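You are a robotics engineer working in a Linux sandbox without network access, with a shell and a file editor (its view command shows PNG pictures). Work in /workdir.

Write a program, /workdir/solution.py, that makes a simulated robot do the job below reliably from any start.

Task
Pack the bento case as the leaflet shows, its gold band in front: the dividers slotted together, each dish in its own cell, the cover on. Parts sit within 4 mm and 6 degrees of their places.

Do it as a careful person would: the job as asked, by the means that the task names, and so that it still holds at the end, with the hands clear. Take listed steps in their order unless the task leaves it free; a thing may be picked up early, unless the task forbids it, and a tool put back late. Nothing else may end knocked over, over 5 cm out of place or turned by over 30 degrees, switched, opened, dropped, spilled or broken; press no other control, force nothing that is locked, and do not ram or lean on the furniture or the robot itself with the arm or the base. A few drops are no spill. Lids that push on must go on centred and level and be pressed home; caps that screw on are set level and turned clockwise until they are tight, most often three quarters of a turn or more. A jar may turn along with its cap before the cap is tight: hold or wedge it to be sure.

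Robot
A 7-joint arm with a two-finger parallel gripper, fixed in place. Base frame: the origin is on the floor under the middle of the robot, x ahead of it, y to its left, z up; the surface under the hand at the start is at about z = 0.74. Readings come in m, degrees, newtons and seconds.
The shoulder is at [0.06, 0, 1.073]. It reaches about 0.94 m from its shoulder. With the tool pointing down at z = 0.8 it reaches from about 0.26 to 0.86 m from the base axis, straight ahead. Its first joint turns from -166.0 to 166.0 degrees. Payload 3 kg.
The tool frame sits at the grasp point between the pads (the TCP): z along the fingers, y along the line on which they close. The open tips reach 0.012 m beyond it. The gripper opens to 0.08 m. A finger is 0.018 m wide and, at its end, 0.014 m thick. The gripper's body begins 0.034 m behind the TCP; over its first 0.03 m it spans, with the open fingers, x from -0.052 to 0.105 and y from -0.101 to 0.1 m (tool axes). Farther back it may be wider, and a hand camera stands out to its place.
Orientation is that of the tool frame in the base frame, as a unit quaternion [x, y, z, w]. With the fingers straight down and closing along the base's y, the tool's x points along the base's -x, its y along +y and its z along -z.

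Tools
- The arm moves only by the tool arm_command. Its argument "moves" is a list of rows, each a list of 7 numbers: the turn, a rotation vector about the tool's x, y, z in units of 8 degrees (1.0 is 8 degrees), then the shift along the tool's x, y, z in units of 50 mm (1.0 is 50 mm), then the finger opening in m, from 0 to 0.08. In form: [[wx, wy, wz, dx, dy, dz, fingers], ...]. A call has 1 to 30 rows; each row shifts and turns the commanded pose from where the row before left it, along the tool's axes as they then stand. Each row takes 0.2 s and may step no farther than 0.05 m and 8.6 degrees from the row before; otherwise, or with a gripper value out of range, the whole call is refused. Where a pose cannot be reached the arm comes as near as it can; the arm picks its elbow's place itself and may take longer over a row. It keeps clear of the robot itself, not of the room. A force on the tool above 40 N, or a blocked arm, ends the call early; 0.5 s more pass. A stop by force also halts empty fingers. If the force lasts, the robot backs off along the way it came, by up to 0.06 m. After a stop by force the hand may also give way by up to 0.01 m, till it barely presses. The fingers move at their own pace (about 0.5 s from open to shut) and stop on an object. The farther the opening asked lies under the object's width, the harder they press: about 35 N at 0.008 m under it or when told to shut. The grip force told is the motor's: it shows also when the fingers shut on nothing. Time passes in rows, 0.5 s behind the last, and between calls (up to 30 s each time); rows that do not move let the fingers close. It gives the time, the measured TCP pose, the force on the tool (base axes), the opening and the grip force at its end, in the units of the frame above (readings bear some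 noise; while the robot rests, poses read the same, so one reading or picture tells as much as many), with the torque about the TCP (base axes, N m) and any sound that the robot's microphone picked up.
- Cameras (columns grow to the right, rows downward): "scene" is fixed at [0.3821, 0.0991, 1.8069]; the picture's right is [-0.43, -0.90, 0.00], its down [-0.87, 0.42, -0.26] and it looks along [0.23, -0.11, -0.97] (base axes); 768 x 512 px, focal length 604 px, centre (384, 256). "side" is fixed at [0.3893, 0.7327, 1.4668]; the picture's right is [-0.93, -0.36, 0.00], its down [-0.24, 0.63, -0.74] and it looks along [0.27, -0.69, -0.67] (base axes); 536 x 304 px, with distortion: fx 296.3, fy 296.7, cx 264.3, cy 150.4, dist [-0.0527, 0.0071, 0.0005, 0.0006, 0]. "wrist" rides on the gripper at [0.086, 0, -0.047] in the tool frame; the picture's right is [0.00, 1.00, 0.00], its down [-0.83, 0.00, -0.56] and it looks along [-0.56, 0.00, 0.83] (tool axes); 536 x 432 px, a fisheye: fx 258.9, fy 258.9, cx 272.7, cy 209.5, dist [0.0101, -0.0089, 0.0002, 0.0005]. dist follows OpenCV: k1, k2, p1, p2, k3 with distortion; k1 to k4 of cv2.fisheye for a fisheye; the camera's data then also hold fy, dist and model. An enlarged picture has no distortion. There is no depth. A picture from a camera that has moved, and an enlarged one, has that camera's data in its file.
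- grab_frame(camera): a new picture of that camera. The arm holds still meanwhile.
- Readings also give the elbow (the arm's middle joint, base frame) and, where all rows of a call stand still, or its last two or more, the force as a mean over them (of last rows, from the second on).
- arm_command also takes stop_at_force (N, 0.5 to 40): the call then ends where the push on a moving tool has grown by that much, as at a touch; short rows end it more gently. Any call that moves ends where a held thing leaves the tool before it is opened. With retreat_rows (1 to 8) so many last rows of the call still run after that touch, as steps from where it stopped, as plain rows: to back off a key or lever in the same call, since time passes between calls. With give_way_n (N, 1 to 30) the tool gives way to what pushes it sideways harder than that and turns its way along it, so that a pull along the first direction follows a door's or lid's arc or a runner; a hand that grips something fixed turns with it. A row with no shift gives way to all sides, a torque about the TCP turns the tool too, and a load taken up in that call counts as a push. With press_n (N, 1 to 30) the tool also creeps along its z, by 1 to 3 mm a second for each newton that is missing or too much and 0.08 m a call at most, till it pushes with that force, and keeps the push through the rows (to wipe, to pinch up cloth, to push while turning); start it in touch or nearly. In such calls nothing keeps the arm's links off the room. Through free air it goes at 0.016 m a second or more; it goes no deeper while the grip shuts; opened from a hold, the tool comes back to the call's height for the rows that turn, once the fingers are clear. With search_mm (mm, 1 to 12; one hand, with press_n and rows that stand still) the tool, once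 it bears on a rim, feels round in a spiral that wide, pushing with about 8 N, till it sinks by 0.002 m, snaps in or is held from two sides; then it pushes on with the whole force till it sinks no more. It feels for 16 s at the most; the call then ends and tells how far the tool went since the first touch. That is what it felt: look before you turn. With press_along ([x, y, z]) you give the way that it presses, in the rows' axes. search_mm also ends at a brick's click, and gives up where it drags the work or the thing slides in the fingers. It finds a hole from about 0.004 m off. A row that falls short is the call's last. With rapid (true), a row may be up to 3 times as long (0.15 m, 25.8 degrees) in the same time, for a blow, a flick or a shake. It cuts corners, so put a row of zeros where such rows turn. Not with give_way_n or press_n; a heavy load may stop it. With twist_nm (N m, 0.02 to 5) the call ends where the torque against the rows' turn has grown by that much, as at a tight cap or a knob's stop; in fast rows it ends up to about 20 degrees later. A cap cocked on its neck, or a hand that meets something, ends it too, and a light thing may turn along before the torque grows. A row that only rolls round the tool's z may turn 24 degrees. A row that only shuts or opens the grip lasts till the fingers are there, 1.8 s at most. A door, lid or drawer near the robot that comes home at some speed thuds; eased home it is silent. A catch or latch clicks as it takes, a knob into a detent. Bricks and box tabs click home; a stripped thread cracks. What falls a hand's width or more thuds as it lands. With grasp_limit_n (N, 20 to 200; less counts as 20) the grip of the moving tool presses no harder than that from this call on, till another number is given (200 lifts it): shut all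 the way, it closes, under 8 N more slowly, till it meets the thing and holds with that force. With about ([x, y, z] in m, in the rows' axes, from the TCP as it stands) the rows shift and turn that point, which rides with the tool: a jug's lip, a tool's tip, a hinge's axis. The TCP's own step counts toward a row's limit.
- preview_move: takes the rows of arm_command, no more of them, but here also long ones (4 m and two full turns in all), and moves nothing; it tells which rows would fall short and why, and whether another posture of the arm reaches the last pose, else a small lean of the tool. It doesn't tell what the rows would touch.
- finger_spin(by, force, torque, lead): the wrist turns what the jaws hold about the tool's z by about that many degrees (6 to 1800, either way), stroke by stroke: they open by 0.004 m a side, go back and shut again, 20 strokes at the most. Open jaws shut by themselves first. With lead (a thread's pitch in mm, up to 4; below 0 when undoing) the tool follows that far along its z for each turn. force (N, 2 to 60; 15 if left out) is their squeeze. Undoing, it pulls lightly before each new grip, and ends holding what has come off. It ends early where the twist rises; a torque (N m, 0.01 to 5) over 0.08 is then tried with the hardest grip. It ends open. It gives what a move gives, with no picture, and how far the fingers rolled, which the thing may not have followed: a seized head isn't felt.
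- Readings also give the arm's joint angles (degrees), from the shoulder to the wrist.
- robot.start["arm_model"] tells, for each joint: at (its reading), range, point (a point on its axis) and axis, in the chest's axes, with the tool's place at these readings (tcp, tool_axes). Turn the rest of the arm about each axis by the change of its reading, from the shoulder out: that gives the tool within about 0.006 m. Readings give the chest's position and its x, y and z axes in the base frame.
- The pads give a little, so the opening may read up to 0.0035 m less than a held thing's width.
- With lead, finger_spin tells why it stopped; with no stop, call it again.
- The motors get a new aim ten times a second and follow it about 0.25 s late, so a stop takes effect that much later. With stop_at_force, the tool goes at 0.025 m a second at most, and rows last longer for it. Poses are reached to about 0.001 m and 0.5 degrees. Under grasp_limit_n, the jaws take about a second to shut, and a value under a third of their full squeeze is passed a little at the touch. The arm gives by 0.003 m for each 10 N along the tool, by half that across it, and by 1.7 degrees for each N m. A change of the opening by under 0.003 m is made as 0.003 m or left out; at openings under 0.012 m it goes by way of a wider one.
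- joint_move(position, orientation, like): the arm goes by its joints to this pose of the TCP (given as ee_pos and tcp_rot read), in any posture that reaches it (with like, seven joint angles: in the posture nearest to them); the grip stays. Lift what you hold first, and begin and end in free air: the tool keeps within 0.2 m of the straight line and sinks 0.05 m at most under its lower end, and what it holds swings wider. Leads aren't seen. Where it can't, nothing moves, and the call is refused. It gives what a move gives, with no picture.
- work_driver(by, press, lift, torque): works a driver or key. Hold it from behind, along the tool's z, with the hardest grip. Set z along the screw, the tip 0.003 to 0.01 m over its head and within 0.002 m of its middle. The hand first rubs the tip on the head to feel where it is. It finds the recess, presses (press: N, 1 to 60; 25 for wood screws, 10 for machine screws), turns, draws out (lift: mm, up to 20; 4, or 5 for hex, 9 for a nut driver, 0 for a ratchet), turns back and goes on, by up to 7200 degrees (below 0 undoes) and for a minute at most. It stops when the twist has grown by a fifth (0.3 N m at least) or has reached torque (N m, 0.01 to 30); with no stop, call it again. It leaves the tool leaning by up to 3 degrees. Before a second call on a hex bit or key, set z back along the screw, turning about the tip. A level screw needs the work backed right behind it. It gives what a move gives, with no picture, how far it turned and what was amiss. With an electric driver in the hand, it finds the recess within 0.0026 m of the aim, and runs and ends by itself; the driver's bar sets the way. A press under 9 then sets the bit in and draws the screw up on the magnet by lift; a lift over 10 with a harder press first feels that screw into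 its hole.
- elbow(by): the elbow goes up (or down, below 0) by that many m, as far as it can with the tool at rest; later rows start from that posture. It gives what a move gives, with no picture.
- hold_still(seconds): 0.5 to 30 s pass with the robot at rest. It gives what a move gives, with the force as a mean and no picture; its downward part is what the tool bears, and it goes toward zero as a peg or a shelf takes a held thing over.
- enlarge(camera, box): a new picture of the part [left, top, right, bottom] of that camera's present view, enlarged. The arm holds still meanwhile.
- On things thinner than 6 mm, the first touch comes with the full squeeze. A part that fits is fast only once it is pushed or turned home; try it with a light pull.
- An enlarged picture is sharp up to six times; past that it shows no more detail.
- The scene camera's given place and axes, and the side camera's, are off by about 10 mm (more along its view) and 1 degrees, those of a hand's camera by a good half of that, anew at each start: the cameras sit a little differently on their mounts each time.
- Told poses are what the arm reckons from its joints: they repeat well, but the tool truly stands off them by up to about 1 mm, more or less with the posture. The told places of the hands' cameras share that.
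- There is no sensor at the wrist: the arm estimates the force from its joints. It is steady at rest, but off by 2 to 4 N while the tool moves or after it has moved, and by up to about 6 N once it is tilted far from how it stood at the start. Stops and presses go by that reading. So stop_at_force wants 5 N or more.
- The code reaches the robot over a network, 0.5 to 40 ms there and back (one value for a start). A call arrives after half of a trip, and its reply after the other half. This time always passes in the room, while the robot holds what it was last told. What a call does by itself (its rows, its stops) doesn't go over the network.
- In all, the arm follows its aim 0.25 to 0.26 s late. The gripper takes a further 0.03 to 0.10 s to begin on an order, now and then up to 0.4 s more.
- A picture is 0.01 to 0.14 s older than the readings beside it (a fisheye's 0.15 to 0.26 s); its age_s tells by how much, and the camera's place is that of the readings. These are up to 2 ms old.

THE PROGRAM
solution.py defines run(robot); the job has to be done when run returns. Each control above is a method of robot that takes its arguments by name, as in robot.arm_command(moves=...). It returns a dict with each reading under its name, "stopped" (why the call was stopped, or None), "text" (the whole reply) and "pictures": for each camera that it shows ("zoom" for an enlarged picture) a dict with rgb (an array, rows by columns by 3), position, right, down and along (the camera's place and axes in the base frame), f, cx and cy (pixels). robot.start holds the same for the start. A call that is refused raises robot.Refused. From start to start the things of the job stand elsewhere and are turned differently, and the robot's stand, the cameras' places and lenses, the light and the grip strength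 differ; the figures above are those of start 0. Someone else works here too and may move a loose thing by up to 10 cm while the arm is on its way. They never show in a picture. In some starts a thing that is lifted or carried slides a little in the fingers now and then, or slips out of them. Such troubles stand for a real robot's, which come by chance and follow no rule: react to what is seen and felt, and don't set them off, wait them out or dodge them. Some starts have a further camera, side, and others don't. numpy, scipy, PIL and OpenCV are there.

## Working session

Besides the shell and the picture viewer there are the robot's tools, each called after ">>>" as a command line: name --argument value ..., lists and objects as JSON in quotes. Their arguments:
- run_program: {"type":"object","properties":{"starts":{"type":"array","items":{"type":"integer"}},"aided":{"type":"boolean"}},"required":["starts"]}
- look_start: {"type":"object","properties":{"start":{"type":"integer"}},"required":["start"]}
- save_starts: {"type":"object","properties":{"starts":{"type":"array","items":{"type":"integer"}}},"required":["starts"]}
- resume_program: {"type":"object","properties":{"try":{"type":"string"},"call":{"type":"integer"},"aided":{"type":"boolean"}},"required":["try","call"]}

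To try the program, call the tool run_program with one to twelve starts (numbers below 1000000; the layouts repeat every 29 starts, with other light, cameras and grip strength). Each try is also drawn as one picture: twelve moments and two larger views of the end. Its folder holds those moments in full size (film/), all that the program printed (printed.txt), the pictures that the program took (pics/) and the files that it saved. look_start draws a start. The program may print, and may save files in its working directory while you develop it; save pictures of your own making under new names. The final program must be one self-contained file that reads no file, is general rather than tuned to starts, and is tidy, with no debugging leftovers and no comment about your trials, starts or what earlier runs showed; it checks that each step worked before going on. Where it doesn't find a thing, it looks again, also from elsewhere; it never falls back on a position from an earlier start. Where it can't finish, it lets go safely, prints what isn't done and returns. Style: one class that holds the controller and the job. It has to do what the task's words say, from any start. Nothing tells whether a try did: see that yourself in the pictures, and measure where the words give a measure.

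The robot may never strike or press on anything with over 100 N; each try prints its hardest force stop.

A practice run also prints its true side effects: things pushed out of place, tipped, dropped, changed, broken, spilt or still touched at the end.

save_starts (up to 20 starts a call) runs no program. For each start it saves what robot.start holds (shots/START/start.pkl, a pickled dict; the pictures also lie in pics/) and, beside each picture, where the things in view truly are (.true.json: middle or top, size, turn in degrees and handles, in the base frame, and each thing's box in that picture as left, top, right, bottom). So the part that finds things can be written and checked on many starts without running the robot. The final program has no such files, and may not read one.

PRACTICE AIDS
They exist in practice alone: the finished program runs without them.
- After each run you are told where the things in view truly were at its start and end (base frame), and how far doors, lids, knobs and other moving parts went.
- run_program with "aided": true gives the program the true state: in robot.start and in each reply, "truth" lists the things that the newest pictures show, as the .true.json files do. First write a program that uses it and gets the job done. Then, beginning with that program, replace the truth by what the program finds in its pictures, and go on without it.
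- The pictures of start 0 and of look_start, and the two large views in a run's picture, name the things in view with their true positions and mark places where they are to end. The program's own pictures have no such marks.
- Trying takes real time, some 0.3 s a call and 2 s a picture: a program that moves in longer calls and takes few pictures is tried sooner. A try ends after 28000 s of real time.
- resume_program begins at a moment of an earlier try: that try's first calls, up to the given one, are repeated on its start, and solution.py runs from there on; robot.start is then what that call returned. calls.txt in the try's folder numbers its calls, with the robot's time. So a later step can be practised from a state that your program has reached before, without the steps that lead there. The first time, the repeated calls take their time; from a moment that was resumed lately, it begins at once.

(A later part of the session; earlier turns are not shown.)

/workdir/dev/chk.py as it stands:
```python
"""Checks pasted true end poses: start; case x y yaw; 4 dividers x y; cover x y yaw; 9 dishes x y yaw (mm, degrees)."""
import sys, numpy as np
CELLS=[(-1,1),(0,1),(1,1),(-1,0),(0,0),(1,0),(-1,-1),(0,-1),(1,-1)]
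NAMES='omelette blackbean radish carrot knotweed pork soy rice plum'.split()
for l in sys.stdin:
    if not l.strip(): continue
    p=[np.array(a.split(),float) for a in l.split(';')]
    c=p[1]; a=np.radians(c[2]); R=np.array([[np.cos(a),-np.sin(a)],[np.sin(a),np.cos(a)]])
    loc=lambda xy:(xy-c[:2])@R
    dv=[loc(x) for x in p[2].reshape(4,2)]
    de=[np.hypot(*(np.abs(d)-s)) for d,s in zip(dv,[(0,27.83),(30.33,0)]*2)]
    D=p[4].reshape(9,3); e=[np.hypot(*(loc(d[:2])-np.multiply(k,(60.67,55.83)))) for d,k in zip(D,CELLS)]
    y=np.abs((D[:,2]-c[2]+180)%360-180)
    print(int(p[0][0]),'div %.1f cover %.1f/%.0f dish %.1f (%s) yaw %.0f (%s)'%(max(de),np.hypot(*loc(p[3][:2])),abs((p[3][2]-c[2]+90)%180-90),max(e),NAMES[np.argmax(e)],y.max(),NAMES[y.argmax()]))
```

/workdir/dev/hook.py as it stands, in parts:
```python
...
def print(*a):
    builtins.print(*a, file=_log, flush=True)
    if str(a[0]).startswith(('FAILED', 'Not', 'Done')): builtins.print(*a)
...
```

>>> run_program --starts '[236,237,238,239,240,5041,70312,123457,314159,500023,777781,999983]'

```text
start 236: the program ran to its end; ended at 518 s after 355 calls; force stops 0; side effects: none; picture: runs/047_start236/film.png
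truly, at the start (base frame, m): bento case middle [0.523, 0.456, 0.756], turned -45.0 degrees; long green divider middle [0.24, 0.735, 0.761], turned 44.0 degrees; short pale divider middle [0.203, 0.774, 0.761], turned 44.0 degrees; long green divider middle [0.259, 0.715, 0.761], turned 44.0 degrees; short pale divider middle [0.222, 0.754, 0.761], turned 44.0 degrees; clear cover middle [0.352, 0.619, 0.79], turned -46.0 degrees; blue omelette dish middle [0.79, 0.216, 0.764], turned -52.0 degrees; yellow black bean dish middle [0.751, 0.384, 0.764], turned -52.0 degrees; green radish dish middle [0.683, 0.231, 0.764], turned -52.0 degrees; teal carrot dish middle [0.848, 0.262, 0.764], turned -52.0 degrees; purple knotweed dish middle [0.635, 0.292, 0.764], turned -52.0 degrees; white pork dish middle [0.799, 0.323, 0.764], turned -52.0 degrees; pink soy bean dish middle [0.732, 0.17, 0.764], turned -52.0 degrees; brown rice dish middle [0.693, 0.338, 0.764], turned -52.0 degrees; orange plum dish middle [0.741, 0.277, 0.764], turned -52.0 degrees; divider board middle [0.307, 0.666, 0.749], turned -46.0 degrees
truly, at the end (base frame, m): bento case middle [0.529, 0.456, 0.756], turned -45.0 degrees; long green divider middle [0.549, 0.476, 0.76], turned 135.0 degrees; short pale divider middle [0.55, 0.435, 0.76], turned 45.0 degrees; long green divider middle [0.509, 0.436, 0.76], turned 135.0 degrees; short pale divider middle [0.507, 0.478, 0.76], turned 45.0 degrees; clear cover middle [0.528, 0.455, 0.789], turned -45.0 degrees; blue omelette dish middle [0.527, 0.54, 0.77], turned -46.0 degrees; yellow black bean dish middle [0.57, 0.495, 0.77], turned -46.0 degrees; green radish dish middle [0.612, 0.453, 0.77], turned -45.0 degrees; teal carrot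 dish middle [0.486, 0.5, 0.77], turned -45.0 degrees; purple knotweed dish middle [0.528, 0.456, 0.77], turned -44.0 degrees; white pork dish middle [0.573, 0.413, 0.77], turned -46.0 degrees; pink soy bean dish middle [0.446, 0.46, 0.77], turned -45.0 degrees; brown rice dish middle [0.489, 0.417, 0.77], turned -45.0 degrees; orange plum dish middle [0.532, 0.373, 0.77], turned -45.0 degrees; bento leaflet middle [0.724, 0.67, 0.873], turned -49.0 degrees
Done: the bento case is packed.

start 237: the program ran to its end; ended at 508 s after 354 calls; force stops 0; side effects: none; picture: runs/047_start237/film.png
truly, at the start (base frame, m): bento case middle [0.613, -0.115, 0.756], turned -88.0 degrees; long green divider middle [0.609, 0.298, 0.761], turned -5.0 degrees; short pale divider middle [0.614, 0.352, 0.761], turned -5.0 degrees; long green divider middle [0.606, 0.272, 0.761], turned -5.0 degrees; short pale divider middle [0.612, 0.325, 0.761], turned -5.0 degrees; clear cover middle [0.594, 0.138, 0.79], turned -95.0 degrees; blue omelette dish middle [0.602, -0.467, 0.764], turned -95.0 degrees; yellow black bean dish middle [0.69, -0.318, 0.764], turned -95.0 degrees; green radish dish middle [0.535, -0.382, 0.764], turned -95.0 degrees; teal carrot dish middle [0.676, -0.473, 0.764], turned -95.0 degrees; purple knotweed dish middle [0.542, -0.305, 0.764], turned -95.0 degrees; white pork dish middle [0.683, -0.396, 0.764], turned -95.0 degrees; pink soy bean dish middle [0.528, -0.46, 0.764], turned -95.0 degrees; brown rice dish middle [0.616, -0.311, 0.764], turned -95.0 degrees; orange plum dish middle [0.609, -0.389, 0.764], turned -95.0 degrees; divider board middle [0.6, 0.203, 0.749], turned -95.0 degrees
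truly, at the end (base frame, m): bento case middle [0.616, -0.117, 0.756], turned -88.0 degrees; long green divider middle [0.588, -0.118, 0.76], turned 91.0 degrees; short pale divider middle [0.615, -0.086, 0.76], turned 2.0 degrees; long green divider middle [0.644, -0.117, 0.76], turned 91.0 degrees; short pale divider middle [0.616, -0.148, 0.76], turned 1.0 degrees; clear cover middle [0.617, -0.117, 0.789], turned -88.0 degrees; blue omelette dish middle [0.671, -0.054, 0.77], turned -90.0 degrees; yellow black bean dish middle [0.672, -0.116, 0.77], turned -89.0 degrees; green radish dish middle [0.675, -0.177, 0.77], turned -89.0 degrees; teal carrot dish middle [0.615, -0.057, 0.77], turned -88.0 degrees; purple knotweed dish middle [0.616, -0.118, 0.77], turned -88.0 degrees; white pork dish middle [0.618, -0.179, 0.77], turned -89.0 degrees; pink soy bean dish middle [0.559, -0.058, 0.77], turned -89.0 degrees; brown rice dish middle [0.561, -0.118, 0.77], turned -88.0 degrees; orange plum dish middle [0.562, -0.18, 0.77], turned -88.0 degrees; bento leaflet middle [0.898, -0.078, 0.873], turned -88.0 degrees
Done: the bento case is packed.

start 238: the program ran to its end; ended at 500 s after 342 calls; force stops 0; side effects: none; picture: runs/047_start238/film.png
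truly, at the start (base frame, m): bento case middle [0.615, -0.159, 0.756], turned -87.0 degrees; long green divider middle [0.646, 0.248, 0.761], turned 0.0 degrees; short pale divider middle [0.646, 0.302, 0.761], turned 0.0 degrees; long green divider middle [0.646, 0.221, 0.761], turned 0.0 degrees; short pale divider middle [0.646, 0.275, 0.761], turned 0.0 degrees; clear cover middle [0.645, 0.087, 0.79], turned -90.0 degrees; blue omelette dish middle [0.626, -0.515, 0.764], turned -89.0 degrees; yellow black bean dish middle [0.698, -0.358, 0.764], turned -89.0 degrees; green radish dish middle [0.551, -0.437, 0.764], turned -89.0 degrees; teal carrot dish middle [0.7, -0.514, 0.764], turned -89.0 degrees; purple knotweed dish middle [0.55, -0.359, 0.764], turned -89.0 degrees; white pork dish middle [0.699, -0.436, 0.764], turned -89.0 degrees; pink soy bean dish middle [0.552, -0.515, 0.764], turned -89.0 degrees; brown rice dish middle [0.624, -0.359, 0.764], turned -89.0 degrees; orange plum dish middle [0.625, -0.437, 0.764], turned -89.0 degrees; square steel tray middle [0.625, -0.437, 0.75], turned -89.0 degrees
truly, at the end (base frame, m): bento case middle [0.615, -0.162, 0.756], turned -87.0 degrees; long green divider middle [0.587, -0.163, 0.76], turned 93.0 degrees; short pale divider middle [0.616, -0.192, 0.76], turned 3.0 degrees; long green divider middle [0.643, -0.161, 0.76], turned 93.0 degrees; short pale divider middle [0.614, -0.131, 0.76], turned 3.0 degrees; clear cover middle [0.615, -0.163, 0.789], turned -88.0 degrees; blue omelette dish middle [0.668, -0.099, 0.77], turned -89.0 degrees; yellow black bean dish middle [0.672, -0.159, 0.77], turned -87.0 degrees; green radish dish middle [0.674, -0.221, 0.77], turned -87.0 degrees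; teal carrot dish middle [0.612, -0.101, 0.77], turned -88.0 degrees; purple knotweed dish middle [0.615, -0.162, 0.77], turned -88.0 degrees; white pork dish middle [0.618, -0.223, 0.77], turned -88.0 degrees; pink soy bean dish middle [0.557, -0.104, 0.77], turned -88.0 degrees; brown rice dish middle [0.559, -0.165, 0.77], turned -87.0 degrees; orange plum dish middle [0.561, -0.227, 0.77], turned -88.0 degrees; bento leaflet middle [0.87, -0.124, 0.873], turned -90.0 degrees
Done: the bento case is packed.

start 239: the program ran to its end; ended at 494 s after 343 calls; force stops 0; side effects: none; picture: runs/047_start239/film.png
truly, at the start (base frame, m): bento case middle [0.595, -0.108, 0.756], turned -87.0 degrees; long green divider middle [0.615, 0.301, 0.761], turned 0.0 degrees; short pale divider middle [0.615, 0.355, 0.761], turned 0.0 degrees; long green divider middle [0.615, 0.274, 0.761], turned 0.0 degrees; short pale divider middle [0.615, 0.328, 0.761], turned 0.0 degrees; clear cover middle [0.615, 0.14, 0.79], turned -90.0 degrees; blue omelette dish middle [0.62, -0.477, 0.764], turned -90.0 degrees; yellow black bean dish middle [0.693, -0.32, 0.764], turned -90.0 degrees; green radish dish middle [0.545, -0.399, 0.764], turned -90.0 degrees; teal carrot dish middle [0.694, -0.476, 0.764], turned -90.0 degrees; purple knotweed dish middle [0.545, -0.321, 0.764], turned -90.0 degrees; white pork dish middle [0.693, -0.398, 0.764], turned -90.0 degrees; pink soy bean dish middle [0.546, -0.477, 0.764], turned -90.0 degrees; brown rice dish middle [0.619, -0.321, 0.764], turned -90.0 degrees; orange plum dish middle [0.619, -0.399, 0.764], turned -90.0 degrees; square steel tray middle [0.619, -0.399, 0.75], turned -90.0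 degrees
truly, at the end (base frame, m): bento case middle [0.597, -0.112, 0.756], turned -87.0 degrees; long green divider middle [0.569, -0.113, 0.76], turned 93.0 degrees; short pale divider middle [0.599, -0.142, 0.76], turned 3.0 degrees; long green divider middle [0.625, -0.11, 0.76], turned 93.0 degrees; short pale divider middle [0.595, -0.081, 0.76], turned 3.0 degrees; clear cover middle [0.597, -0.111, 0.789], turned -87.0 degrees; blue omelette dish middle [0.649, -0.048, 0.77], turned -88.0 degrees; yellow black bean dish middle [0.653, -0.108, 0.77], turned -88.0 degrees; green radish dish middle [0.656, -0.17, 0.77], turned -87.0 degrees; teal carrot dish middle [0.594, -0.051, 0.77], turned -87.0 degrees; purple knotweed dish middle [0.597, -0.112, 0.77], turned -86.0 degrees; white pork dish middle [0.6, -0.173, 0.77], turned -87.0 degrees; pink soy bean dish middle [0.537, -0.055, 0.77], turned -87.0 degrees; brown rice dish middle [0.541, -0.114, 0.77], turned -86.0 degrees; orange plum dish middle [0.544, -0.176, 0.77], turned -86.0 degrees; bento leaflet middle [0.899, -0.119, 0.873], turned -91.0 degrees
Done: the bento case is packed.

start 240: the program ran to its end; ended at 493 s after 341 calls; force stops 0; side effects: none; picture: runs/047_start240/film.png
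truly, at the start (base frame, m): bento case middle [0.644, 0.002, 0.756], turned -94.0 degrees; long green divider middle [0.647, 0.404, 0.761], turned 2.0 degrees; short pale divider middle [0.645, 0.458, 0.761], turned 2.0 degrees; long green divider middle [0.648, 0.377, 0.761], turned 2.0 degrees; short pale divider middle [0.646, 0.431, 0.761], turned 2.0 degrees; clear cover middle [0.653, 0.244, 0.79], turned -88.0 degrees; blue omelette dish middle [0.685, -0.37, 0.764], turned -74.0 degrees; yellow black bean dish middle [0.712, -0.199, 0.764], turned -74.0 degrees; green radish dish middle [0.592, -0.316, 0.764], turned -74.0 degrees; teal carrot dish middle [0.756, -0.349, 0.764], turned -74.0 degrees; purple knotweed dish middle [0.57, -0.241, 0.764], turned -74.0 degrees; white pork dish middle [0.734, -0.274, 0.764], turned -74.0 degrees; pink soy bean dish middle [0.614, -0.39, 0.764], turned -74.0 degrees; brown rice dish middle [0.641, -0.22, 0.764], turned -74.0 degrees; orange plum dish middle [0.663, -0.295, 0.764], turned -74.0 degrees; square steel tray middle [0.663, -0.295, 0.75], turned -74.0 degrees
truly, at the end (base frame, m): bento case middle [0.647, 0.0, 0.756], turned -94.0 degrees; long green divider middle [0.619, 0.002, 0.76], turned 86.0 degrees; short pale divider middle [0.645, -0.03, 0.76], turned -4.0 degrees; long green divider middle [0.675, -0.002, 0.76], turned 86.0 degrees; short pale divider middle [0.649, 0.031, 0.76], turned -4.0 degrees; clear cover middle [0.647, -0.001, 0.789], turned -95.0 degrees; blue omelette dish middle [0.708, 0.056, 0.77], turned -95.0 degrees; yellow black bean dish middle [0.704, -0.005, 0.77], turned -95.0 degrees; green radish dish middle [0.699, -0.066, 0.77], turned -94.0 degrees; teal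 carrot dish middle [0.652, 0.061, 0.77], turned -95.0 degrees; purple knotweed dish middle [0.647, 0.0, 0.77], turned -95.0 degrees; white pork dish middle [0.643, -0.061, 0.77], turned -94.0 degrees; pink soy bean dish middle [0.596, 0.065, 0.77], turned -95.0 degrees; brown rice dish middle [0.591, 0.003, 0.77], turned -94.0 degrees; orange plum dish middle [0.586, -0.057, 0.77], turned -95.0 degrees; bento leaflet middle [0.94, -0.012, 0.873], turned -91.0 degrees
Done: the bento case is packed.

start 5041: the program ran to its end; ended at 502 s after 342 calls; force stops 0; side effects: none; picture: runs/047_start5041/film.png
truly, at the start (base frame, m): bento case middle [0.666, -0.068, 0.756], turned -89.0 degrees; long green divider middle [0.689, 0.35, 0.761], turned 1.0 degrees; short pale divider middle [0.688, 0.404, 0.761], turned 1.0 degrees; long green divider middle [0.689, 0.323, 0.761], turned 1.0 degrees; short pale divider middle [0.689, 0.377, 0.761], turned 1.0 degrees; clear cover middle [0.691, 0.189, 0.79], turned -89.0 degrees; blue omelette dish middle [0.675, -0.408, 0.764], turned -90.0 degrees; yellow black bean dish middle [0.749, -0.252, 0.764], turned -90.0 degrees; green radish dish middle [0.601, -0.33, 0.764], turned -90.0 degrees; teal carrot dish middle [0.749, -0.408, 0.764], turned -90.0 degrees; purple knotweed dish middle [0.601, -0.252, 0.764], turned -90.0 degrees; white pork dish middle [0.749, -0.33, 0.764], turned -90.0 degrees; pink soy bean dish middle [0.601, -0.408, 0.764], turned -90.0 degrees; brown rice dish middle [0.675, -0.252, 0.764], turned -90.0 degrees; orange plum dish middle [0.675, -0.33, 0.764], turned -90.0 degrees; square steel tray middle [0.675, -0.33, 0.75], turned -90.0 degrees
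truly, at the end (base frame, m): bento case middle [0.668, -0.07, 0.756], turned -89.0 degrees; long green divider middle [0.64, -0.07, 0.76], turned 91.0 degrees; short pale divider middle [0.669, -0.101, 0.76], turned 1.0 degrees; long green divider middle [0.697, -0.069, 0.76], turned 91.0 degrees; short pale divider middle [0.668, -0.039, 0.76], turned 1.0 degrees; clear cover middle [0.667, -0.07, 0.789], turned -89.0 degrees; blue omelette dish middle [0.724, -0.008, 0.77], turned -89.0 degrees; yellow black bean dish middle [0.725, -0.071, 0.77], turned -89.0 degrees; green radish dish middle [0.726, -0.131, 0.77], turned -89.0 degrees; teal carrot dish middle [0.668, -0.008, 0.77], turned -89.0 degrees; purple knotweed dish middle [0.669, -0.07, 0.77], turned -89.0 degrees; white pork dish middle [0.669, -0.132, 0.77], turned -89.0 degrees; pink soy bean dish middle [0.612, -0.01, 0.77], turned -90.0 degrees; brown rice dish middle [0.612, -0.072, 0.77], turned -89.0 degrees; orange plum dish middle [0.612, -0.133, 0.77], turned -88.0 degrees; bento leaflet middle [0.941, -0.061, 0.873], turned -90.0 degrees
Done: the bento case is packed.

start 70312: the program ran to its end; ended at 651 s after 439 calls; force stops 0; side effects: none; picture: runs/047_start70312/film.png
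truly, at the start (base frame, m): bento case middle [0.622, -0.019, 0.756], turned 86.0 degrees; long green divider middle [0.61, 0.394, 0.761], turned 8.0 degrees; short pale divider middle [0.602, 0.448, 0.761], turned 8.0 degrees; long green divider middle [0.614, 0.368, 0.761], turned 8.0 degrees; short pale divider middle [0.606, 0.421, 0.761], turned 8.0 degrees; clear cover middle [0.633, 0.235, 0.79], turned -82.0 degrees; blue omelette dish middle [0.613, -0.364, 0.764], turned -89.0 degrees; yellow black bean dish middle [0.684, -0.206, 0.764], turned -89.0 degrees; green radish dish middle [0.538, -0.287, 0.764], turned -89.0 degrees; teal carrot dish middle [0.687, -0.362, 0.764], turned -89.0 degrees; purple knotweed dish middle [0.536, -0.209, 0.764], turned -89.0 degrees; white pork dish middle [0.686, -0.284, 0.764], turned -89.0 degrees; pink soy bean dish middle [0.539, -0.365, 0.764], turned -89.0 degrees; brown rice dish middle [0.61, -0.208, 0.764], turned -89.0 degrees; orange plum dish middle [0.612, -0.286, 0.764], turned -89.0 degrees; square steel tray middle [0.612, -0.286, 0.75], turned -89.0 degrees
truly, at the end (base frame, m): bento case middle [0.626, -0.021, 0.756], turned -95.0 degrees; long green divider middle [0.598, -0.018, 0.76], turned 85.0 degrees; short pale divider middle [0.623, -0.051, 0.76], turned -5.0 degrees; long green divider middle [0.654, -0.023, 0.76], turned 85.0 degrees; short pale divider middle [0.629, 0.01, 0.76], turned -5.0 degrees; clear cover middle [0.626, -0.021, 0.789], turned -95.0 degrees; blue omelette dish middle [0.687, 0.035, 0.77], turned -96.0 degrees; yellow black bean dish middle [0.682, -0.026, 0.77], turned -95.0 degrees; green radish dish middle [0.677, -0.086, 0.77], turned -94.0 degrees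; teal carrot dish middle [0.63, 0.04, 0.77], turned -95.0 degrees; purple knotweed dish middle [0.625, -0.021, 0.77], turned -95.0 degrees; white pork dish middle [0.621, -0.082, 0.77], turned -95.0 degrees; pink soy bean dish middle [0.575, 0.045, 0.77], turned -95.0 degrees; brown rice dish middle [0.569, -0.017, 0.77], turned -95.0 degrees; orange plum dish middle [0.565, -0.077, 0.77], turned -94.0 degrees; bento leaflet middle [0.886, 0.024, 0.873], turned -93.0 degrees
Done: the bento case is packed.

start 123457: the program ran to its end; ended at 529 s after 355 calls; force stops 0; side effects: none; picture: runs/047_start123457/film.png
truly, at the start (base frame, m): bento case middle [0.523, 0.456, 0.756], turned -45.0 degrees; long green divider middle [0.24, 0.735, 0.761], turned 44.0 degrees; short pale divider middle [0.203, 0.774, 0.761], turned 44.0 degrees; long green divider middle [0.259, 0.715, 0.761], turned 44.0 degrees; short pale divider middle [0.222, 0.754, 0.761], turned 44.0 degrees; clear cover middle [0.352, 0.619, 0.79], turned -46.0 degrees; blue omelette dish middle [0.79, 0.216, 0.764], turned -52.0 degrees; yellow black bean dish middle [0.751, 0.384, 0.764], turned -52.0 degrees; green radish dish middle [0.683, 0.231, 0.764], turned -52.0 degrees; teal carrot dish middle [0.848, 0.262, 0.764], turned -52.0 degrees; purple knotweed dish middle [0.635, 0.292, 0.764], turned -52.0 degrees; white pork dish middle [0.799, 0.323, 0.764], turned -52.0 degrees; pink soy bean dish middle [0.732, 0.17, 0.764], turned -52.0 degrees; brown rice dish middle [0.693, 0.338, 0.764], turned -52.0 degrees; orange plum dish middle [0.741, 0.277, 0.764], turned -52.0 degrees; square steel tray middle [0.741, 0.277, 0.75], turned -52.0 degrees
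truly, at the end (base frame, m): bento case middle [0.527, 0.456, 0.756], turned -44.0 degrees; long green divider middle [0.507, 0.436, 0.76], turned 135.0 degrees; short pale divider middle [0.549, 0.435, 0.76], turned 46.0 degrees; long green divider middle [0.547, 0.476, 0.76], turned 135.0 degrees; short pale divider middle [0.505, 0.478, 0.76], turned 46.0 degrees; clear cover middle [0.528, 0.455, 0.789], turned -44.0 degrees; blue omelette dish middle [0.523, 0.538, 0.77], turned -45.0 degrees; yellow black bean dish middle [0.566, 0.496, 0.77], turned -44.0 degrees; green radish dish middle [0.61, 0.453, 0.77], turned -45.0 degrees; teal carrot dish middle [0.484, 0.499, 0.77], turned -45.0 degrees; purple knotweed dish middle [0.528, 0.455, 0.77], turned -44.0 degrees; white pork dish middle [0.572, 0.412, 0.77], turned -45.0 degrees; pink soy bean dish middle [0.445, 0.458, 0.77], turned -45.0 degrees; brown rice dish middle [0.488, 0.415, 0.77], turned -45.0 degrees; orange plum dish middle [0.532, 0.373, 0.77], turned -43.0 degrees; bento leaflet middle [0.724, 0.67, 0.873], turned -49.0 degrees
Done: the bento case is packed.

start 314159: the program ran to its end; ended at 501 s after 341 calls; force stops 0; side effects: none; picture: runs/047_start314159/film.png
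truly, at the start (base frame, m): bento case middle [0.647, -0.071, 0.756], turned -87.0 degrees; long green divider middle [0.707, 0.343, 0.761], turned -1.0 degrees; short pale divider middle [0.708, 0.397, 0.761], turned -1.0 degrees; long green divider middle [0.707, 0.316, 0.761], turned -1.0 degrees; short pale divider middle [0.708, 0.37, 0.761], turned -1.0 degrees; clear cover middle [0.705, 0.182, 0.79], turned -91.0 degrees; blue omelette dish middle [0.659, -0.421, 0.764], turned -86.0 degrees; yellow black bean dish middle [0.723, -0.261, 0.764], turned -86.0 degrees; green radish dish middle [0.58, -0.348, 0.764], turned -86.0 degrees; teal carrot dish middle [0.733, -0.416, 0.764], turned -86.0 degrees; purple knotweed dish middle [0.575, -0.27, 0.764], turned -86.0 degrees; white pork dish middle [0.728, -0.339, 0.764], turned -86.0 degrees; pink soy bean dish middle [0.585, -0.426, 0.764], turned -86.0 degrees; brown rice dish middle [0.649, -0.265, 0.764], turned -86.0 degrees; orange plum dish middle [0.661, -0.327, 0.764], turned -171.0 degrees; square steel tray middle [0.654, -0.343, 0.75], turned -86.0 degrees
truly, at the end (base frame, m): bento case middle [0.65, -0.075, 0.756], turned -87.0 degrees; long green divider middle [0.622, -0.076, 0.76], turned 93.0 degrees; short pale divider middle [0.652, -0.105, 0.76], turned 3.0 degrees; long green divider middle [0.678, -0.073, 0.76], turned 94.0 degrees; short pale divider middle [0.648, -0.044, 0.76], turned 3.0 degrees; clear cover middle [0.651, -0.075, 0.789], turned -87.0 degrees; blue omelette dish middle [0.703, -0.011, 0.77], turned -87.0 degrees; yellow black bean dish middle [0.707, -0.071, 0.77], turned -85.0 degrees; green radish dish middle [0.71, -0.133, 0.77], turned -87.0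 degrees; teal carrot dish middle [0.647, -0.014, 0.77], turned -86.0 degrees; purple knotweed dish middle [0.65, -0.074, 0.77], turned -88.0 degrees; white pork dish middle [0.653, -0.136, 0.77], turned -86.0 degrees; pink soy bean dish middle [0.591, -0.018, 0.77], turned -87.0 degrees; brown rice dish middle [0.594, -0.078, 0.77], turned -86.0 degrees; orange plum dish middle [0.598, -0.138, 0.77], turned -87.0 degrees; bento leaflet middle [0.946, -0.064, 0.873], turned -90.0 degrees
Done: the bento case is packed.

start 500023: the program ran to its end; ended at 499 s after 345 calls; force stops 0; side effects: none; picture: runs/047_start500023/film.png
truly, at the start (base frame, m): bento case middle [0.613, -0.115, 0.756], turned -88.0 degrees; long green divider middle [0.609, 0.298, 0.761], turned -5.0 degrees; short pale divider middle [0.614, 0.352, 0.761], turned -5.0 degrees; long green divider middle [0.607, 0.271, 0.761], turned -5.0 degrees; short pale divider middle [0.612, 0.325, 0.761], turned -5.0 degrees; clear cover middle [0.594, 0.138, 0.79], turned -95.0 degrees; blue omelette dish middle [0.602, -0.467, 0.764], turned -95.0 degrees; yellow black bean dish middle [0.69, -0.318, 0.764], turned -95.0 degrees; green radish dish middle [0.535, -0.382, 0.764], turned -95.0 degrees; teal carrot dish middle [0.676, -0.474, 0.764], turned -95.0 degrees; purple knotweed dish middle [0.542, -0.305, 0.764], turned -95.0 degrees; white pork dish middle [0.683, -0.396, 0.764], turned -95.0 degrees; pink soy bean dish middle [0.528, -0.46, 0.764], turned -95.0 degrees; brown rice dish middle [0.616, -0.311, 0.764], turned -95.0 degrees; orange plum dish middle [0.609, -0.389, 0.764], turned -95.0 degrees; divider board middle [0.6, 0.203, 0.749],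 turned -95.0 degrees
truly, at the end (base frame, m): bento case middle [0.614, -0.118, 0.756], turned -88.0 degrees; long green divider middle [0.586, -0.119, 0.76], turned 91.0 degrees; short pale divider middle [0.615, -0.148, 0.76], turned 1.0 degrees; long green divider middle [0.642, -0.117, 0.76], turned 91.0 degrees; short pale divider middle [0.614, -0.087, 0.76], turned 2.0 degrees; clear cover middle [0.615, -0.118, 0.789], turned -89.0 degrees; blue omelette dish middle [0.668, -0.056, 0.77], turned -89.0 degrees; yellow black bean dish middle [0.67, -0.117, 0.77], turned -89.0 degrees; green radish dish middle [0.671, -0.178, 0.77], turned -89.0 degrees; teal carrot dish middle [0.612, -0.057, 0.77], turned -88.0 degrees; purple knotweed dish middle [0.613, -0.119, 0.77], turned -88.0 degrees; white pork dish middle [0.615, -0.18, 0.77], turned -89.0 degrees; pink soy bean dish middle [0.556, -0.059, 0.77], turned -89.0 degrees; brown rice dish middle [0.557, -0.12, 0.77], turned -89.0 degrees; orange plum dish middle [0.56, -0.181, 0.77], turned -88.0 degrees; bento leaflet middle [0.898, -0.078, 0.873], turned -89.0 degrees
Done: the bento case is packed.

start 777781: the program ran to its end; ended at 560 s after 376 calls; force stops 0; side effects: none; picture: runs/047_start777781/film.png
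truly, at the start (base frame, m): bento case middle [0.537, 0.46, 0.756], turned -45.0 degrees; long green divider middle [0.252, 0.745, 0.761], turned 51.0 degrees; short pale divider middle [0.21, 0.779, 0.761], turned 51.0 degrees; long green divider middle [0.273, 0.728, 0.761], turned 51.0 degrees; short pale divider middle [0.231, 0.762, 0.761], turned 51.0 degrees; clear cover middle [0.377, 0.644, 0.79], turned -39.0 degrees; blue omelette dish middle [0.79, 0.207, 0.764], turned -54.0 degrees; yellow black bean dish middle [0.759, 0.377, 0.764], turned -54.0 degrees; green radish dish middle [0.684, 0.227, 0.764], turned -54.0 degrees; teal carrot dish middle [0.85, 0.25, 0.764], turned -54.0 degrees; purple knotweed dish middle [0.638, 0.29, 0.764], turned -54.0 degrees; white pork dish middle [0.804, 0.314, 0.764], turned -54.0 degrees; pink soy bean dish middle [0.73, 0.164, 0.764], turned -54.0 degrees; brown rice dish middle [0.699, 0.334, 0.764], turned -54.0 degrees; orange plum dish middle [0.744, 0.27, 0.764], turned -54.0 degrees; divider board middle [0.327, 0.685, 0.749], turned -39.0 degrees
truly, at the end (base frame, m): bento case middle [0.545, 0.461, 0.756], turned -45.0 degrees; long green divider middle [0.565, 0.481, 0.76], turned 135.0 degrees; short pale divider middle [0.567, 0.44, 0.76], turned 45.0 degrees; long green divider middle [0.526, 0.442, 0.76], turned 135.0 degrees; short pale divider middle [0.524, 0.483, 0.76], turned 45.0 degrees; clear cover middle [0.546, 0.461, 0.789], turned -45.0 degrees; blue omelette dish middle [0.543, 0.544, 0.77], turned -45.0 degrees; yellow black bean dish middle [0.586, 0.5, 0.77], turned -45.0 degrees; green radish dish middle [0.629, 0.458, 0.77], turned -44.0 degrees; teal carrot dish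 middle [0.503, 0.505, 0.77], turned -44.0 degrees; purple knotweed dish middle [0.546, 0.462, 0.77], turned -45.0 degrees; white pork dish middle [0.589, 0.418, 0.77], turned -45.0 degrees; pink soy bean dish middle [0.463, 0.466, 0.77], turned -45.0 degrees; brown rice dish middle [0.507, 0.422, 0.77], turned -45.0 degrees; orange plum dish middle [0.549, 0.379, 0.77], turned -44.0 degrees; bento leaflet middle [0.752, 0.647, 0.873], turned -46.0 degrees
Done: the bento case is packed.

start 999983: the program ran to its end; ended at 507 s after 345 calls; force stops 0; side effects: none; picture: runs/047_start999983/film.png
truly, at the start (base frame, m): bento case middle [0.613, -0.115, 0.756], turned -88.0 degrees; long green divider middle [0.609, 0.298, 0.761], turned -5.0 degrees; short pale divider middle [0.614, 0.352, 0.761], turned -5.0 degrees; long green divider middle [0.607, 0.271, 0.761], turned -5.0 degrees; short pale divider middle [0.612, 0.325, 0.761], turned -5.0 degrees; clear cover middle [0.594, 0.138, 0.79], turned -95.0 degrees; blue omelette dish middle [0.602, -0.467, 0.764], turned -95.0 degrees; yellow black bean dish middle [0.69, -0.318, 0.764], turned -95.0 degrees; green radish dish middle [0.535, -0.382, 0.764], turned -95.0 degrees; teal carrot dish middle [0.676, -0.474, 0.764], turned -95.0 degrees; purple knotweed dish middle [0.542, -0.305, 0.764], turned -95.0 degrees; white pork dish middle [0.683, -0.396, 0.764], turned -95.0 degrees; pink soy bean dish middle [0.528, -0.46, 0.764], turned -95.0 degrees; brown rice dish middle [0.616, -0.311, 0.764], turned -95.0 degrees; orange plum dish middle [0.609, -0.389, 0.764], turned -95.0 degrees; square steel tray middle [0.609, -0.389, 0.75], turned -95.0 degrees
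truly, at the end (base frame, m): bento case middle [0.619, -0.118, 0.756], turned -89.0 degrees; long green divider middle [0.591, -0.118, 0.76], turned 91.0 degrees; short pale divider middle [0.62, -0.148, 0.76], turned 1.0 degrees; long green divider middle [0.647, -0.118, 0.76], turned 91.0 degrees; short pale divider middle [0.619, -0.087, 0.76], turned 1.0 degrees; clear cover middle [0.619, -0.118, 0.789], turned -89.0 degrees; blue omelette dish middle [0.675, -0.056, 0.77], turned -89.0 degrees; yellow black bean dish middle [0.676, -0.118, 0.77], turned -89.0 degrees; green radish dish middle [0.677, -0.179, 0.77], turned -89.0 degrees; teal carrot dish middle [0.617, -0.057, 0.77], turned -89.0 degrees; purple knotweed dish middle [0.62, -0.117, 0.77], turned -89.0 degrees; white pork dish middle [0.621, -0.18, 0.77], turned -89.0 degrees; pink soy bean dish middle [0.562, -0.058, 0.77], turned -90.0 degrees; brown rice dish middle [0.563, -0.118, 0.77], turned -88.0 degrees; orange plum dish middle [0.564, -0.18, 0.77], turned -89.0 degrees; bento leaflet middle [0.898, -0.078, 0.873], turned -89.0 degrees
Done: the bento case is packed.
```

```bash
cd /workdir && python dev/chk.py <<EOF
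236;529 456 -45;549 476 550 435 509 436 507 478;528 455 -45;527 540 -46 570 495 -46 612 453 -45 486 500 -45 528 456 -44 573 413 -46 446 460 -45 489 417 -45 532 373 -45
237;616 -117 -88;588 -118 615 -86 644 -117 616 -148;617 -117 -88;671 -54 -90 672 -116 -89 675 -177 -89 615 -57 -88 616 -118 -88 618 -179 -89 559 -58 -89 561 -118 -88 562 -180 -88
238;615 -162 -87;587 -163 616 -192 643 -161 614 -131;615 -163 -88;668 -99 -89 672 -159 -87 674 -221 -87 612 -101 -88 615 -162 -88 618 -223 -88 557 -104 -88 559 -165 -87 561 -227 -88
239;597 -112 -87;569 -113 599 -142 625 -110 595 -81;597 -111 -87;649 -48 -88 653 -108 -88 656 -170 -87 594 -51 -87 597 -112 -86 600 -173 -87 537 -55 -87 541 -114 -86 544 -176 -86
240;647 0 -94;619 2 645 -30 675 -2 649 31;647 -1 -95;708 56 -95 704 -5 -95 699 -66 -94 652 61 -95 647 0 -95 643 -61 -94 596 65 -95 591 3 -94 586 -57 -95
5041;668 -70 -89;640 -70 669 -101 697 -69 668 -39;667 -70 -89;724 -8 -89 725 -71 -89 726 -131 -89 668 -8 -89 669 -70 -89 669 -132 -89 612 -10 -90 612 -72 -89 612 -133 -88
70312;626 -21 -95;598 -18 623 -51 654 -23 629 10;626 -21 -95;687 35 -96 682 -26 -95 677 -86 -94 630 40 -95 625 -21 -95 621 -82 -95 575 45 -95 569 -17 -95 565 -77 -94
123457;527 456 -44;507 436 549 435 547 476 505 478;528 455 -44;523 538 -45 566 496 -44 610 453 -45 484 499 -45 528 455 -44 572 412 -45 445 458 -45 488 415 -45 532 373 -43
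314159;650 -75 -87;622 -76 652 -105 678 -73 648 -44;651 -75 -87;703 -11 -87 707 -71 -85 710 -133 -87 647 -14 -86 650 -74 -88 653 -136 -86 591 -18 -87 594 -78 -86 598 -138 -87
500023;614 -118 -88;586 -119 615 -148 642 -117 614 -87;615 -118 -89;668 -56 -89 670 -117 -89 671 -178 -89 612 -57 -88 613 -119 -88 615 -180 -89 556 -59 -89 557 -120 -89 560 -181 -88
777781;545 461 -45;565 481 567 440 526 442 524 483;546 461 -45;543 544 -45 586 500 -45 629 458 -44 503 505 -44 546 462 -45 589 418 -45 463 466 -45 507 422 -45 549 379 -44
999983;619 -118 -89;591 -118 620 -148 647 -118 619 -87;619 -118 -89;675 -56 -89 676 -118 -89 677 -179 -89 617 -57 -89 620 -117 -89 621 -180 -89 562 -58 -90 563 -118 -88 564 -180 -89
EOF
cat > dev/seq.py <<'E'
"""The calls between two pictures, as letters, for each run of these numbers."""
import sys,glob
L={'arm_command':'a','joint_move':'J','hold_still':'','enlarge':' '}
for r in sys.argv[1:]:
    for d in sorted(glob.glob(f'/workdir/runs/{r}*')):
        s=''.join(L[l.split()[3]] for l in open(d+'/calls.txt') if l.strip())
        import re
        s=re.sub(r'a+',lambda m:str(len(m.group())),s)
        print(d.split('/')[-1][4:].replace('start',''),s)
E
python dev/seq.py 044_start179 044_start180 044_start182 044_start184 044_start185 044_start186 044_start187 043_start165; echo; python dev/seq.py 045 046 047
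```

```text
236 div 0.8 cover 1.4/0 dish 2.2 (omelette) yaw 1 (omelette)
237 div 1.3 cover 1.0/0 dish 1.7 (radish) yaw 2 (omelette)
238 div 0.9 cover 1.0/1 dish 2.1 (plum) yaw 2 (omelette)
239 div 0.8 cover 1.0/0 dish 1.3 (soy) yaw 1 (omelette)
240 div 0.8 cover 1.0/1 dish 1.7 (blackbean) yaw 1 (omelette)
5041 div 1.3 cover 1.0/0 dish 2.3 (blackbean) yaw 1 (soy)
70312 div 0.9 cover 0.0/0 dish 1.6 (rice) yaw 1 (omelette)
123457 div 0.9 cover 1.4/0 dish 2.3 (pork) yaw 1 (omelette)
314159 div 0.8 cover 1.0/0 dish 1.6 (blackbean) yaw 2 (blackbean)
500023 div 1.3 cover 1.0/1 dish 1.8 (pork) yaw 1 (omelette)
777781 div 1.0 cover 1.0/0 dish 1.7 (radish) yaw 1 (radish)
999983 div 0.9 cover 0.0/0 dish 1.7 (radish) yaw 1 (soy)
179   J  1 1 1 1 1 1 2 5 1 6J1  1 2 5 1 7J1  1 2 5 1 6J1  1 2 5 1 6J1  1 1 5 6J 1 5 7J 1 5 6J 1 5 7J 1 5 6J 1 5 6J 1 5 6J 1 5 7J 1 7J1 5 6J 1 1 1 1 6 6J1 1 
180   J  1 1 1 1 1 1 2 5 1 6J1  1 2 5 1 7J1  1 2 5 1 6J1  1 2 5 1 6J1  1 1 5 6J 1 5 7J 1 5 6J 1 5 6J 1 6J 1 5 6J 1 5 6J 1 7J1 5 6J 1 5 6J 1 5 6J 1 1 J1 1 6 6J1 1 
182   J  1 1 1 1 1 1 2 5 1 6J1  1 2 5 1 6J1  1 2 5 1 6J1  1 2 5 1 6J1  1 1 5 6J 1 5 6J 1 5 6J 1 5 6J 1 5 7J 1 5 6J 1 5 6J 1 5 6J 1 6J 1 5 6J 1 1 1 1 6 6J1 1 
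184   J  1 1 1 1 1 1 2 5 1 6J1  1 2 5 1 6J1  1 2 5 1 6J1  1 2 5 1 6J1  1 1 5 6J 1 5 6J 1 5 6J 1 5 6J 1 5 6J 1 5 6J 1 5 6J 1 5 6J 1 5 6J 1 1 1 1 6 6J1 1 
185   J  1 1 1 1 1 1 2 5 1 6J1  1 2 5 1 6J1  1 2 7J2 5 1 6J1  1 2 7J2 5 1 6J1  1 1 5 6J 1 5 6J 1 5 6J 1 5 6J 1 5 6J 1 5 6J 1 6J 1 5 6J 1 5 6J 1 5 6J 1 1 1 1 6 6J1 1 
186   J  1 1 1 1 1 1 2 5 1 6J1  1 2 5 1 7J1  1 2 5 1 6J1  1 2 5 1 6J1  1 1 5 6J 1 5 6J 1 5 6J 1 5 6J 1 6J 1 5 6J 1 5 6J 1 5 6J 1 8J1 1 1 1 1 1  13J7J1 5 6J 1 5 6J 1 1 J1 1 6 6J1 1 
187   J  1 1 1 1 1 1 2 5 1 6J1  1 2 5 1 6J1  1 2 5 1 6J1  1 2 5 1 6J1  1 1 5 6J 1 5 6J 1 5 6J 1 5 6J 1 5 6J 1 5 6J 1 5 6J 1 5 6J 1 10J 5 6J 1 1 1 1 6 6J1 1 
165   J  1 1 1 1 1 1 2 5 1 6J1  1 2 5 1 6J1  1 2 5 1 6J1  1 2 5 1 6J1  1 1 5 6J 1 5 6J 1 5 6J 1 5 6J 1 5 6J 1 5 6J 1 5 7J 1 5 6J 1 6J 1 5 6J 1 1 1 1 7J1 1 1 1 6 6J1 1 

212   J  1 1 1 1 1 1 2 5 1 7J1  1 2 5 1 6J1  1 2 5 1 6J1  1 2 5 1 6J1  1 1 5 6J 1 5 6J 1 5 6J 1 5 6J 1 5 6J 1 5 6J 1 5 6J 1 5 6J 1 5 6J 1 1 1 1 6 6J1 
213   J  1 1 1 1 1 1 2 5 1 6J1  1 2 5 1 6J1  1 2 5 1 6J1  1 2 5 1 6J1  1 1 5 6J 1 5 6J 1 5 6J 1 5 6J 1 5 6J 1 5 6J 1 5 6J 1 5 6J 1 5 6J 1 1 1 1 6 6J1 
214   J  1 1 1 1 1 1 2 5 1 6J1  1 2 7J2 5 1 6J1  1 2 7J2 5 1 6J1  1 2 7J2 5 1 6J1  1 1 5 6J 1 7J1 5 6J 1 6J1 1 5 6J 1 5 7J 1 5 6J 1 5 6J 1 5 6J 1 5 6J 1 5 6J 1 1 1 1 6 6J1 
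215   J  1 1 1 1 1 1 2 5 1 6J1  1 2 5 1 6J1  1 2 5 1 6J1  1 2 5 1 6J1  1 1 5 6J 1 5 6J 1 5 6J 1 5 6J 1 5 6J 1 5 6J 1 5 6J 1 5 6J 1 5 6J 1 1 J1 1 6 6J1 
216   J  1 1 1 1 1 1 2 5 1 6J1  1 2 5 1 6J1  1 2 5 1 6J1  1 2 5 1 6J1  1 1 5 6J 1 5 6J 1 5 6J 1 6J1 1 5 6J 1 5 6J 1 5 6J 1 5 6J 1 5 6J 1 10J 5 6J 1 1 1 1 6 6J1 
217   J  1 1 1 1 1 1 2 5 1 6J1  1 2 5 1 6J1  1 2 5 1 6J1  1 2 5 1 6J1  1 1 5 6J 1 5 6J 1 5 6J 1 6J 1 5 6J 1 5 6J 1 5 6J 1 5 6J 1 5 6J 1 5 6J 1 1 1 1 6 6J1 
218   J  1 1 1 1 1 1 2 5 1 6J1  1 2 5 1 6J1  1 2 5 1 7J1  1 2 5 1 7J1  1 1 5 6J 1 5 6J 1 5 6J 1 5 6J 1 5 6J 1 5 6J 1 5 6J 1 5 6J 1 5 6J 1 1 1 1 6 6J1 
219   J  1 1 1 1 1 7J1 7J1 7J1 J7J1 J7J1 7J1 1 2 5 1 6J1  1 2 5 1 6J1  1 2 5 1 6J1  1 2 5 1 6J1  1 1 5 6J 1 5 6J 1 5 6J 1 5 6J 1 5 6J 1 5 6J 1 5 6J 1 5 6J 1 5 6J 1 1 1 1 6 6J1 
220   J  1 1 1 1 1 1 2 5 1 6J1  1 2 5 1 6J1  1 2 5 1 6J1  1 2 7J2 5 1 6J1  1 1 5 6J 1 5 6J 1 5 6J 1 5 6J 1 5 6J 1 J5 6J 1 5 6J 1 5 6J 1 5 6J 1 1 1 J1 J6 6J1 
221   J  1 1 1 1 1 1 2 5 1 6J1  1 2 5 1 6J1  1 2 5 1 6J1  1 2 5 1 6J1  1 1 5 6J 1 5 6J 1 5 6J 1 6J 1 5 6J 1 5 6J 1 5 6J 1 5 6J 1 5 6J 1 5 6J 1 1 1 1 6 6J1 
222   J  1 1 1 1 1 1 2 5 1 6J1  1 2 5 1 6J1  1 2 5 1 6J1  1 2 5 1 6J1  1 1 5 6J 1 5 6J 1 5 6J 1 5 6J 1 5 6J 1 5 6J 1 5 6J 1 5 6J 1 5 6J 1 1 1 1 6 6J1 
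223   J  1 1 1 1 1 1 2 6J2 6J2 7J2 5 1 6J1  1 2 5 1 6J1  1 2 5 1 6J1  1 2 5 1 6J1  1 1 5 6J 1 5 6J 1 5 6J 1 5 6J 1 5 6J 1 5 6J 1 5 6J 1 5 6J 1 5 6J 1 1 J1 1 6 6J1 
224   J  1 1 1 1 1 1 J2 5 1 6J1  1 2 5 1 6J1  1 2 5 1 6J1  1 2 5 1 6J1  1 1 5 6J 1 5 6J 1 5 6J 1 5 6J 1 5 6J 1 5 6J 1 5 6J 1 5 6J 1 5 6J 1 1 1 1 6 6J1 
225   J  1 1 1 1 1 1 2 5 1 6J1  1 2 5 1 6J1  1 2 5 1 6J1  1 2 5 1 7J1  1 1 5 6J 1 5 6J 1 5 6J 1 5 7J 1 5 6J 1 5 6J 1 5 6J 1 6J 1 5 6J 1 5 6J 1 1 1 1 6 6J1 
226   J  1 1 1 1 1 1 2 5 1 6J1  1 2 7J2 5 1 6J1  1 2 7J2 5 1 6J1  1 2 7J2 5 1 6J1  1 1 5 6J 1 5 6J 1 5 6J 1 5 6J 1 5 6J 1 5 6J 1 5 6J 1 5 6J 1 5 6J 1 1 1 1 6 6J1 
227   J  1 1 1 1 1 1 2 5 1 6J1  1 2 5 1 6J1  1 2 5 1 6J1  1 2 5 1 6J1  1 1 5 6J 1 5 6J 1 5 6J 1 5 6J 1 5 6J 1 5 6J 1 5 6J 1 5 6J 1 5 6J 1 1 1 1 6 6J1 
228   J  1 1 1 1 1 1 2 5 1 6J1  1 2 5 1 6J1  1 2 5 1 6J1  1 2 5 1 6J1  1 1 5 6J 1 5 6J 1 6J1 1 5 6J 1 5 6J 1 5 6J 1 5 6J 1 5 6J 1 5 6J 1 10J 5 6J 1 1 1 1 6 6J1 
229   J  1 1 1 1 1 1 2 5 1 6J1  1 2 5 1 6J1  1 2 5 1 6J1  1 2 5 1 6J1  1 1 5 6J 1 5 6J 1 5 6J 1 5 6J 1 5 6J 1 5 6J 1 5 6J 1 5 6J 1 5 6J 1 1 1 J1 6 6J1 
230   J  1 1 1 1 1 1 2 5 1 6J1  1 2 5 1 6J1  1 2 5 1 6J1  1 2 5 1 6J1  1 1 5 6J 1 5 6J 1 5 6J 1 5 6J 1 5 6J 1 5 6J 1 5 6J 1 5 6J 1 10J 5 6J 1 1 1 1 6 7J1 
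231   J  1 1 1 1 1 1 2 5 1 6J1  1 2 5 1 6J1  1 2 5 1 6J1  1 2 5 1 6J1  1 1 5 6J 1 5 6J 1 5 6J 1 5 6J 1 5 6J 1 5 6J 1 5 6J 1 5 6J 1 5 6J 1 1 1 1 6 6J1 
232   J  1 1 1 1 1 1 2 5 1 6J1  1 2 5 1 6J1  1 2 5 1 7J1  1 2 5 1 6J1  1 1 7J1 1 7J1 5 6J 1 5 6J 1 5 6J 1 5 6J 1 5 6J 1 5 6J 1 5 6J 1 5 6J 1 5 6J 1 1 1 1 6 6J1 
233   J  1 1 1 1 1 1 2 5 1 6J1  1 2 5 1 4J4 6J1  1 2 5 1 6J1  1 2 5 1 6J1  1 1 5 6J 1 5 6J 1 5 6J 1 5 6J 1 5 6J 1 5 7J 1 5 6J 1 5 6J 1 J10J 5 6J 1 1 1 1 6 6J1 
234   J  1 1 1 1 1 1 2 5 1 6J1  1 2 5 1 6J1  1 2 5 1 6J1  1 2 5 1 6J1  1 1 5 6J 1 5 6J 1 5 6J 1 5 6J 1 5 6J 1 5 6J 1 5 6J 1 5 6J 1 5 6J 1 1 1 1 6 6J1 
235   J  1 1 1 1 1 1 2 5 1 6J1  1 2 5 1 6J1  1 2 5 1 6J1  1 2 5 1 6J1  1 1 5 6J 1 5 6J 1 5 6J 1 5 7J 1 5 6J 1 5 6J 1 5 6J 1 5 6J 1 6J 1 5 6J 1 1 1 1 6 7J1 
123457   J  1 1 1 1 1 1 2 5 1 6J1  1 2 5 1 6J1  1 2 5 1 6J1  1 2 5 1 6J1  1 1 5 6J 1 5 6J 1 5 6J 1 5 6J 1 5 6J 1 5 6J 1 5 6J 1 5 6J 1 J10J 5 6J 1 1 1 1 6 6J1 
236   J  1 1 1 1 1 1 2 5 1 6J1  1 2 5 1 6J1  1 2 5 1 6J1  1 2 5 1 6J1  1 1 5 6J 1 5 6J 1 5 6J 1 5 6J 1 5 6J 1 5 6J 1 5 6J 1 5 6J 1 J10J 5 6J 1 1 1 1 6 6J1 
237   J  1 1 1 1 1 1 2 5 1 6J1  1 2 5 1 7J1  1 2 5 1 6J1  1 2 5 1 6J1  1 1 5 6J 1 5 6J 1 6J 1 5 6J 1 5 6J 1 5 6J 1 5 6J 1 5 6J 1 5 6J 1 5 6J 1 1 1 1 6 6J1 
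238   J  1 1 1 1 1 1 2 5 1 6J1  1 2 5 1 6J1  1 2 5 1 6J1  1 2 5 1 6J1  1 1 5 6J 1 5 6J 1 5 6J 1 5 6J 1 5 6J 1 5 6J 1 5 6J 1 5 6J 1 5 6J 1 1 J1 1 6 6J1 
239   J  1 1 1 1 1 1 2 5 1 6J1  1 2 5 1 6J1  1 2 5 1 6J1  1 2 5 1 6J1  1 1 5 6J 1 5 6J 1 5 6J 1 5 6J 1 5 6J 1 5 6J 1 5 6J 1 5 6J 1 5 6J 1 1 J1 J1 6 6J1 
240   J  1 1 1 1 1 1 2 5 1 6J1  1 2 5 1 6J1  1 2 5 1 6J1  1 2 5 1 6J1  1 1 5 6J 1 5 6J 1 5 6J 1 5 6J 1 5 6J 1 5 6J 1 5 6J 1 5 6J 1 5 6J 1 1 1 1 6 6J1 
314159   J  1 1 1 1 1 1 2 5 1 6J1  1 2 5 1 6J1  1 2 5 1 6J1  1 2 5 1 6J1  1 1 5 6J 1 5 6J 1 5 6J 1 5 6J 1 5 6J 1 5 6J 1 5 6J 1 5 6J 1 5 6J 1 1 1 1 6 6J1 
500023   J  1 1 1 1 1 1 2 6J1 1 6J1  1 2 5 1 6J1  1 2 5 1 6J1  1 2 5 1 6J1  1 1 5 6J 1 5 6J 1 5 7J 1 5 6J 1 5 6J 1 5 6J 1 5 6J 1 5 6J 1 5 6J 1 1 1 1 6 6J1 
5041   J  1 1 1 1 1 1 2 5 1 6J1  1 2 5 1 6J1  1 2 5 1 6J1  1 2 5 1 6J1  1 1 5 6J 1 5 6J 1 5 6J 1 5 6J 1 5 6J 1 5 6J 1 5 6J 1 5 6J 1 5 6J 1 1 1 1 6 7J1 
70312   J  1 1 1 1 1 7J1 6J1 1 1 1 7J1 J7J1 J7J1 7J1 1 2 5 1 7J1  1 2 5 1 6J1  1 2 5 1 6J1  1 2 5 1 6J1  1 1 5 7J 1 5 6J 1 5 6J 1 5 6J 1 5 6J 1 5 6J 1 5 6J 1 5 6J 1 5 6J 1 1 1 1 7J1 1 1 1 6 6J1 
777781   J  1 1 1 1 1 1 2 5 1 7 6J1  1 2 5 1 6J1  1 2 5 1 6J1  1 2 5 1 6J1  1 1 5 6J 1 5 6J 1 5 6J 1 8J1 5 6J 1 5 6J 1 5 6J 1 5 6J 1 5 6J 1 J10J 5 6J 1 1 1 1 6 6J1 
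999983   J  1 1 1 1 1 1 J2 5 1 6J1  1 2 5 1 7J1  1 2 5 1 6J1  1 2 5 1 6J1  1 1 5 6J 1 5 6J 1 5 7J 1 5 7J 1 5 6J 1 5 6J 1 5 6J 1 5 6J 1 5 6J 1 1 1 1 6 6J1 
```

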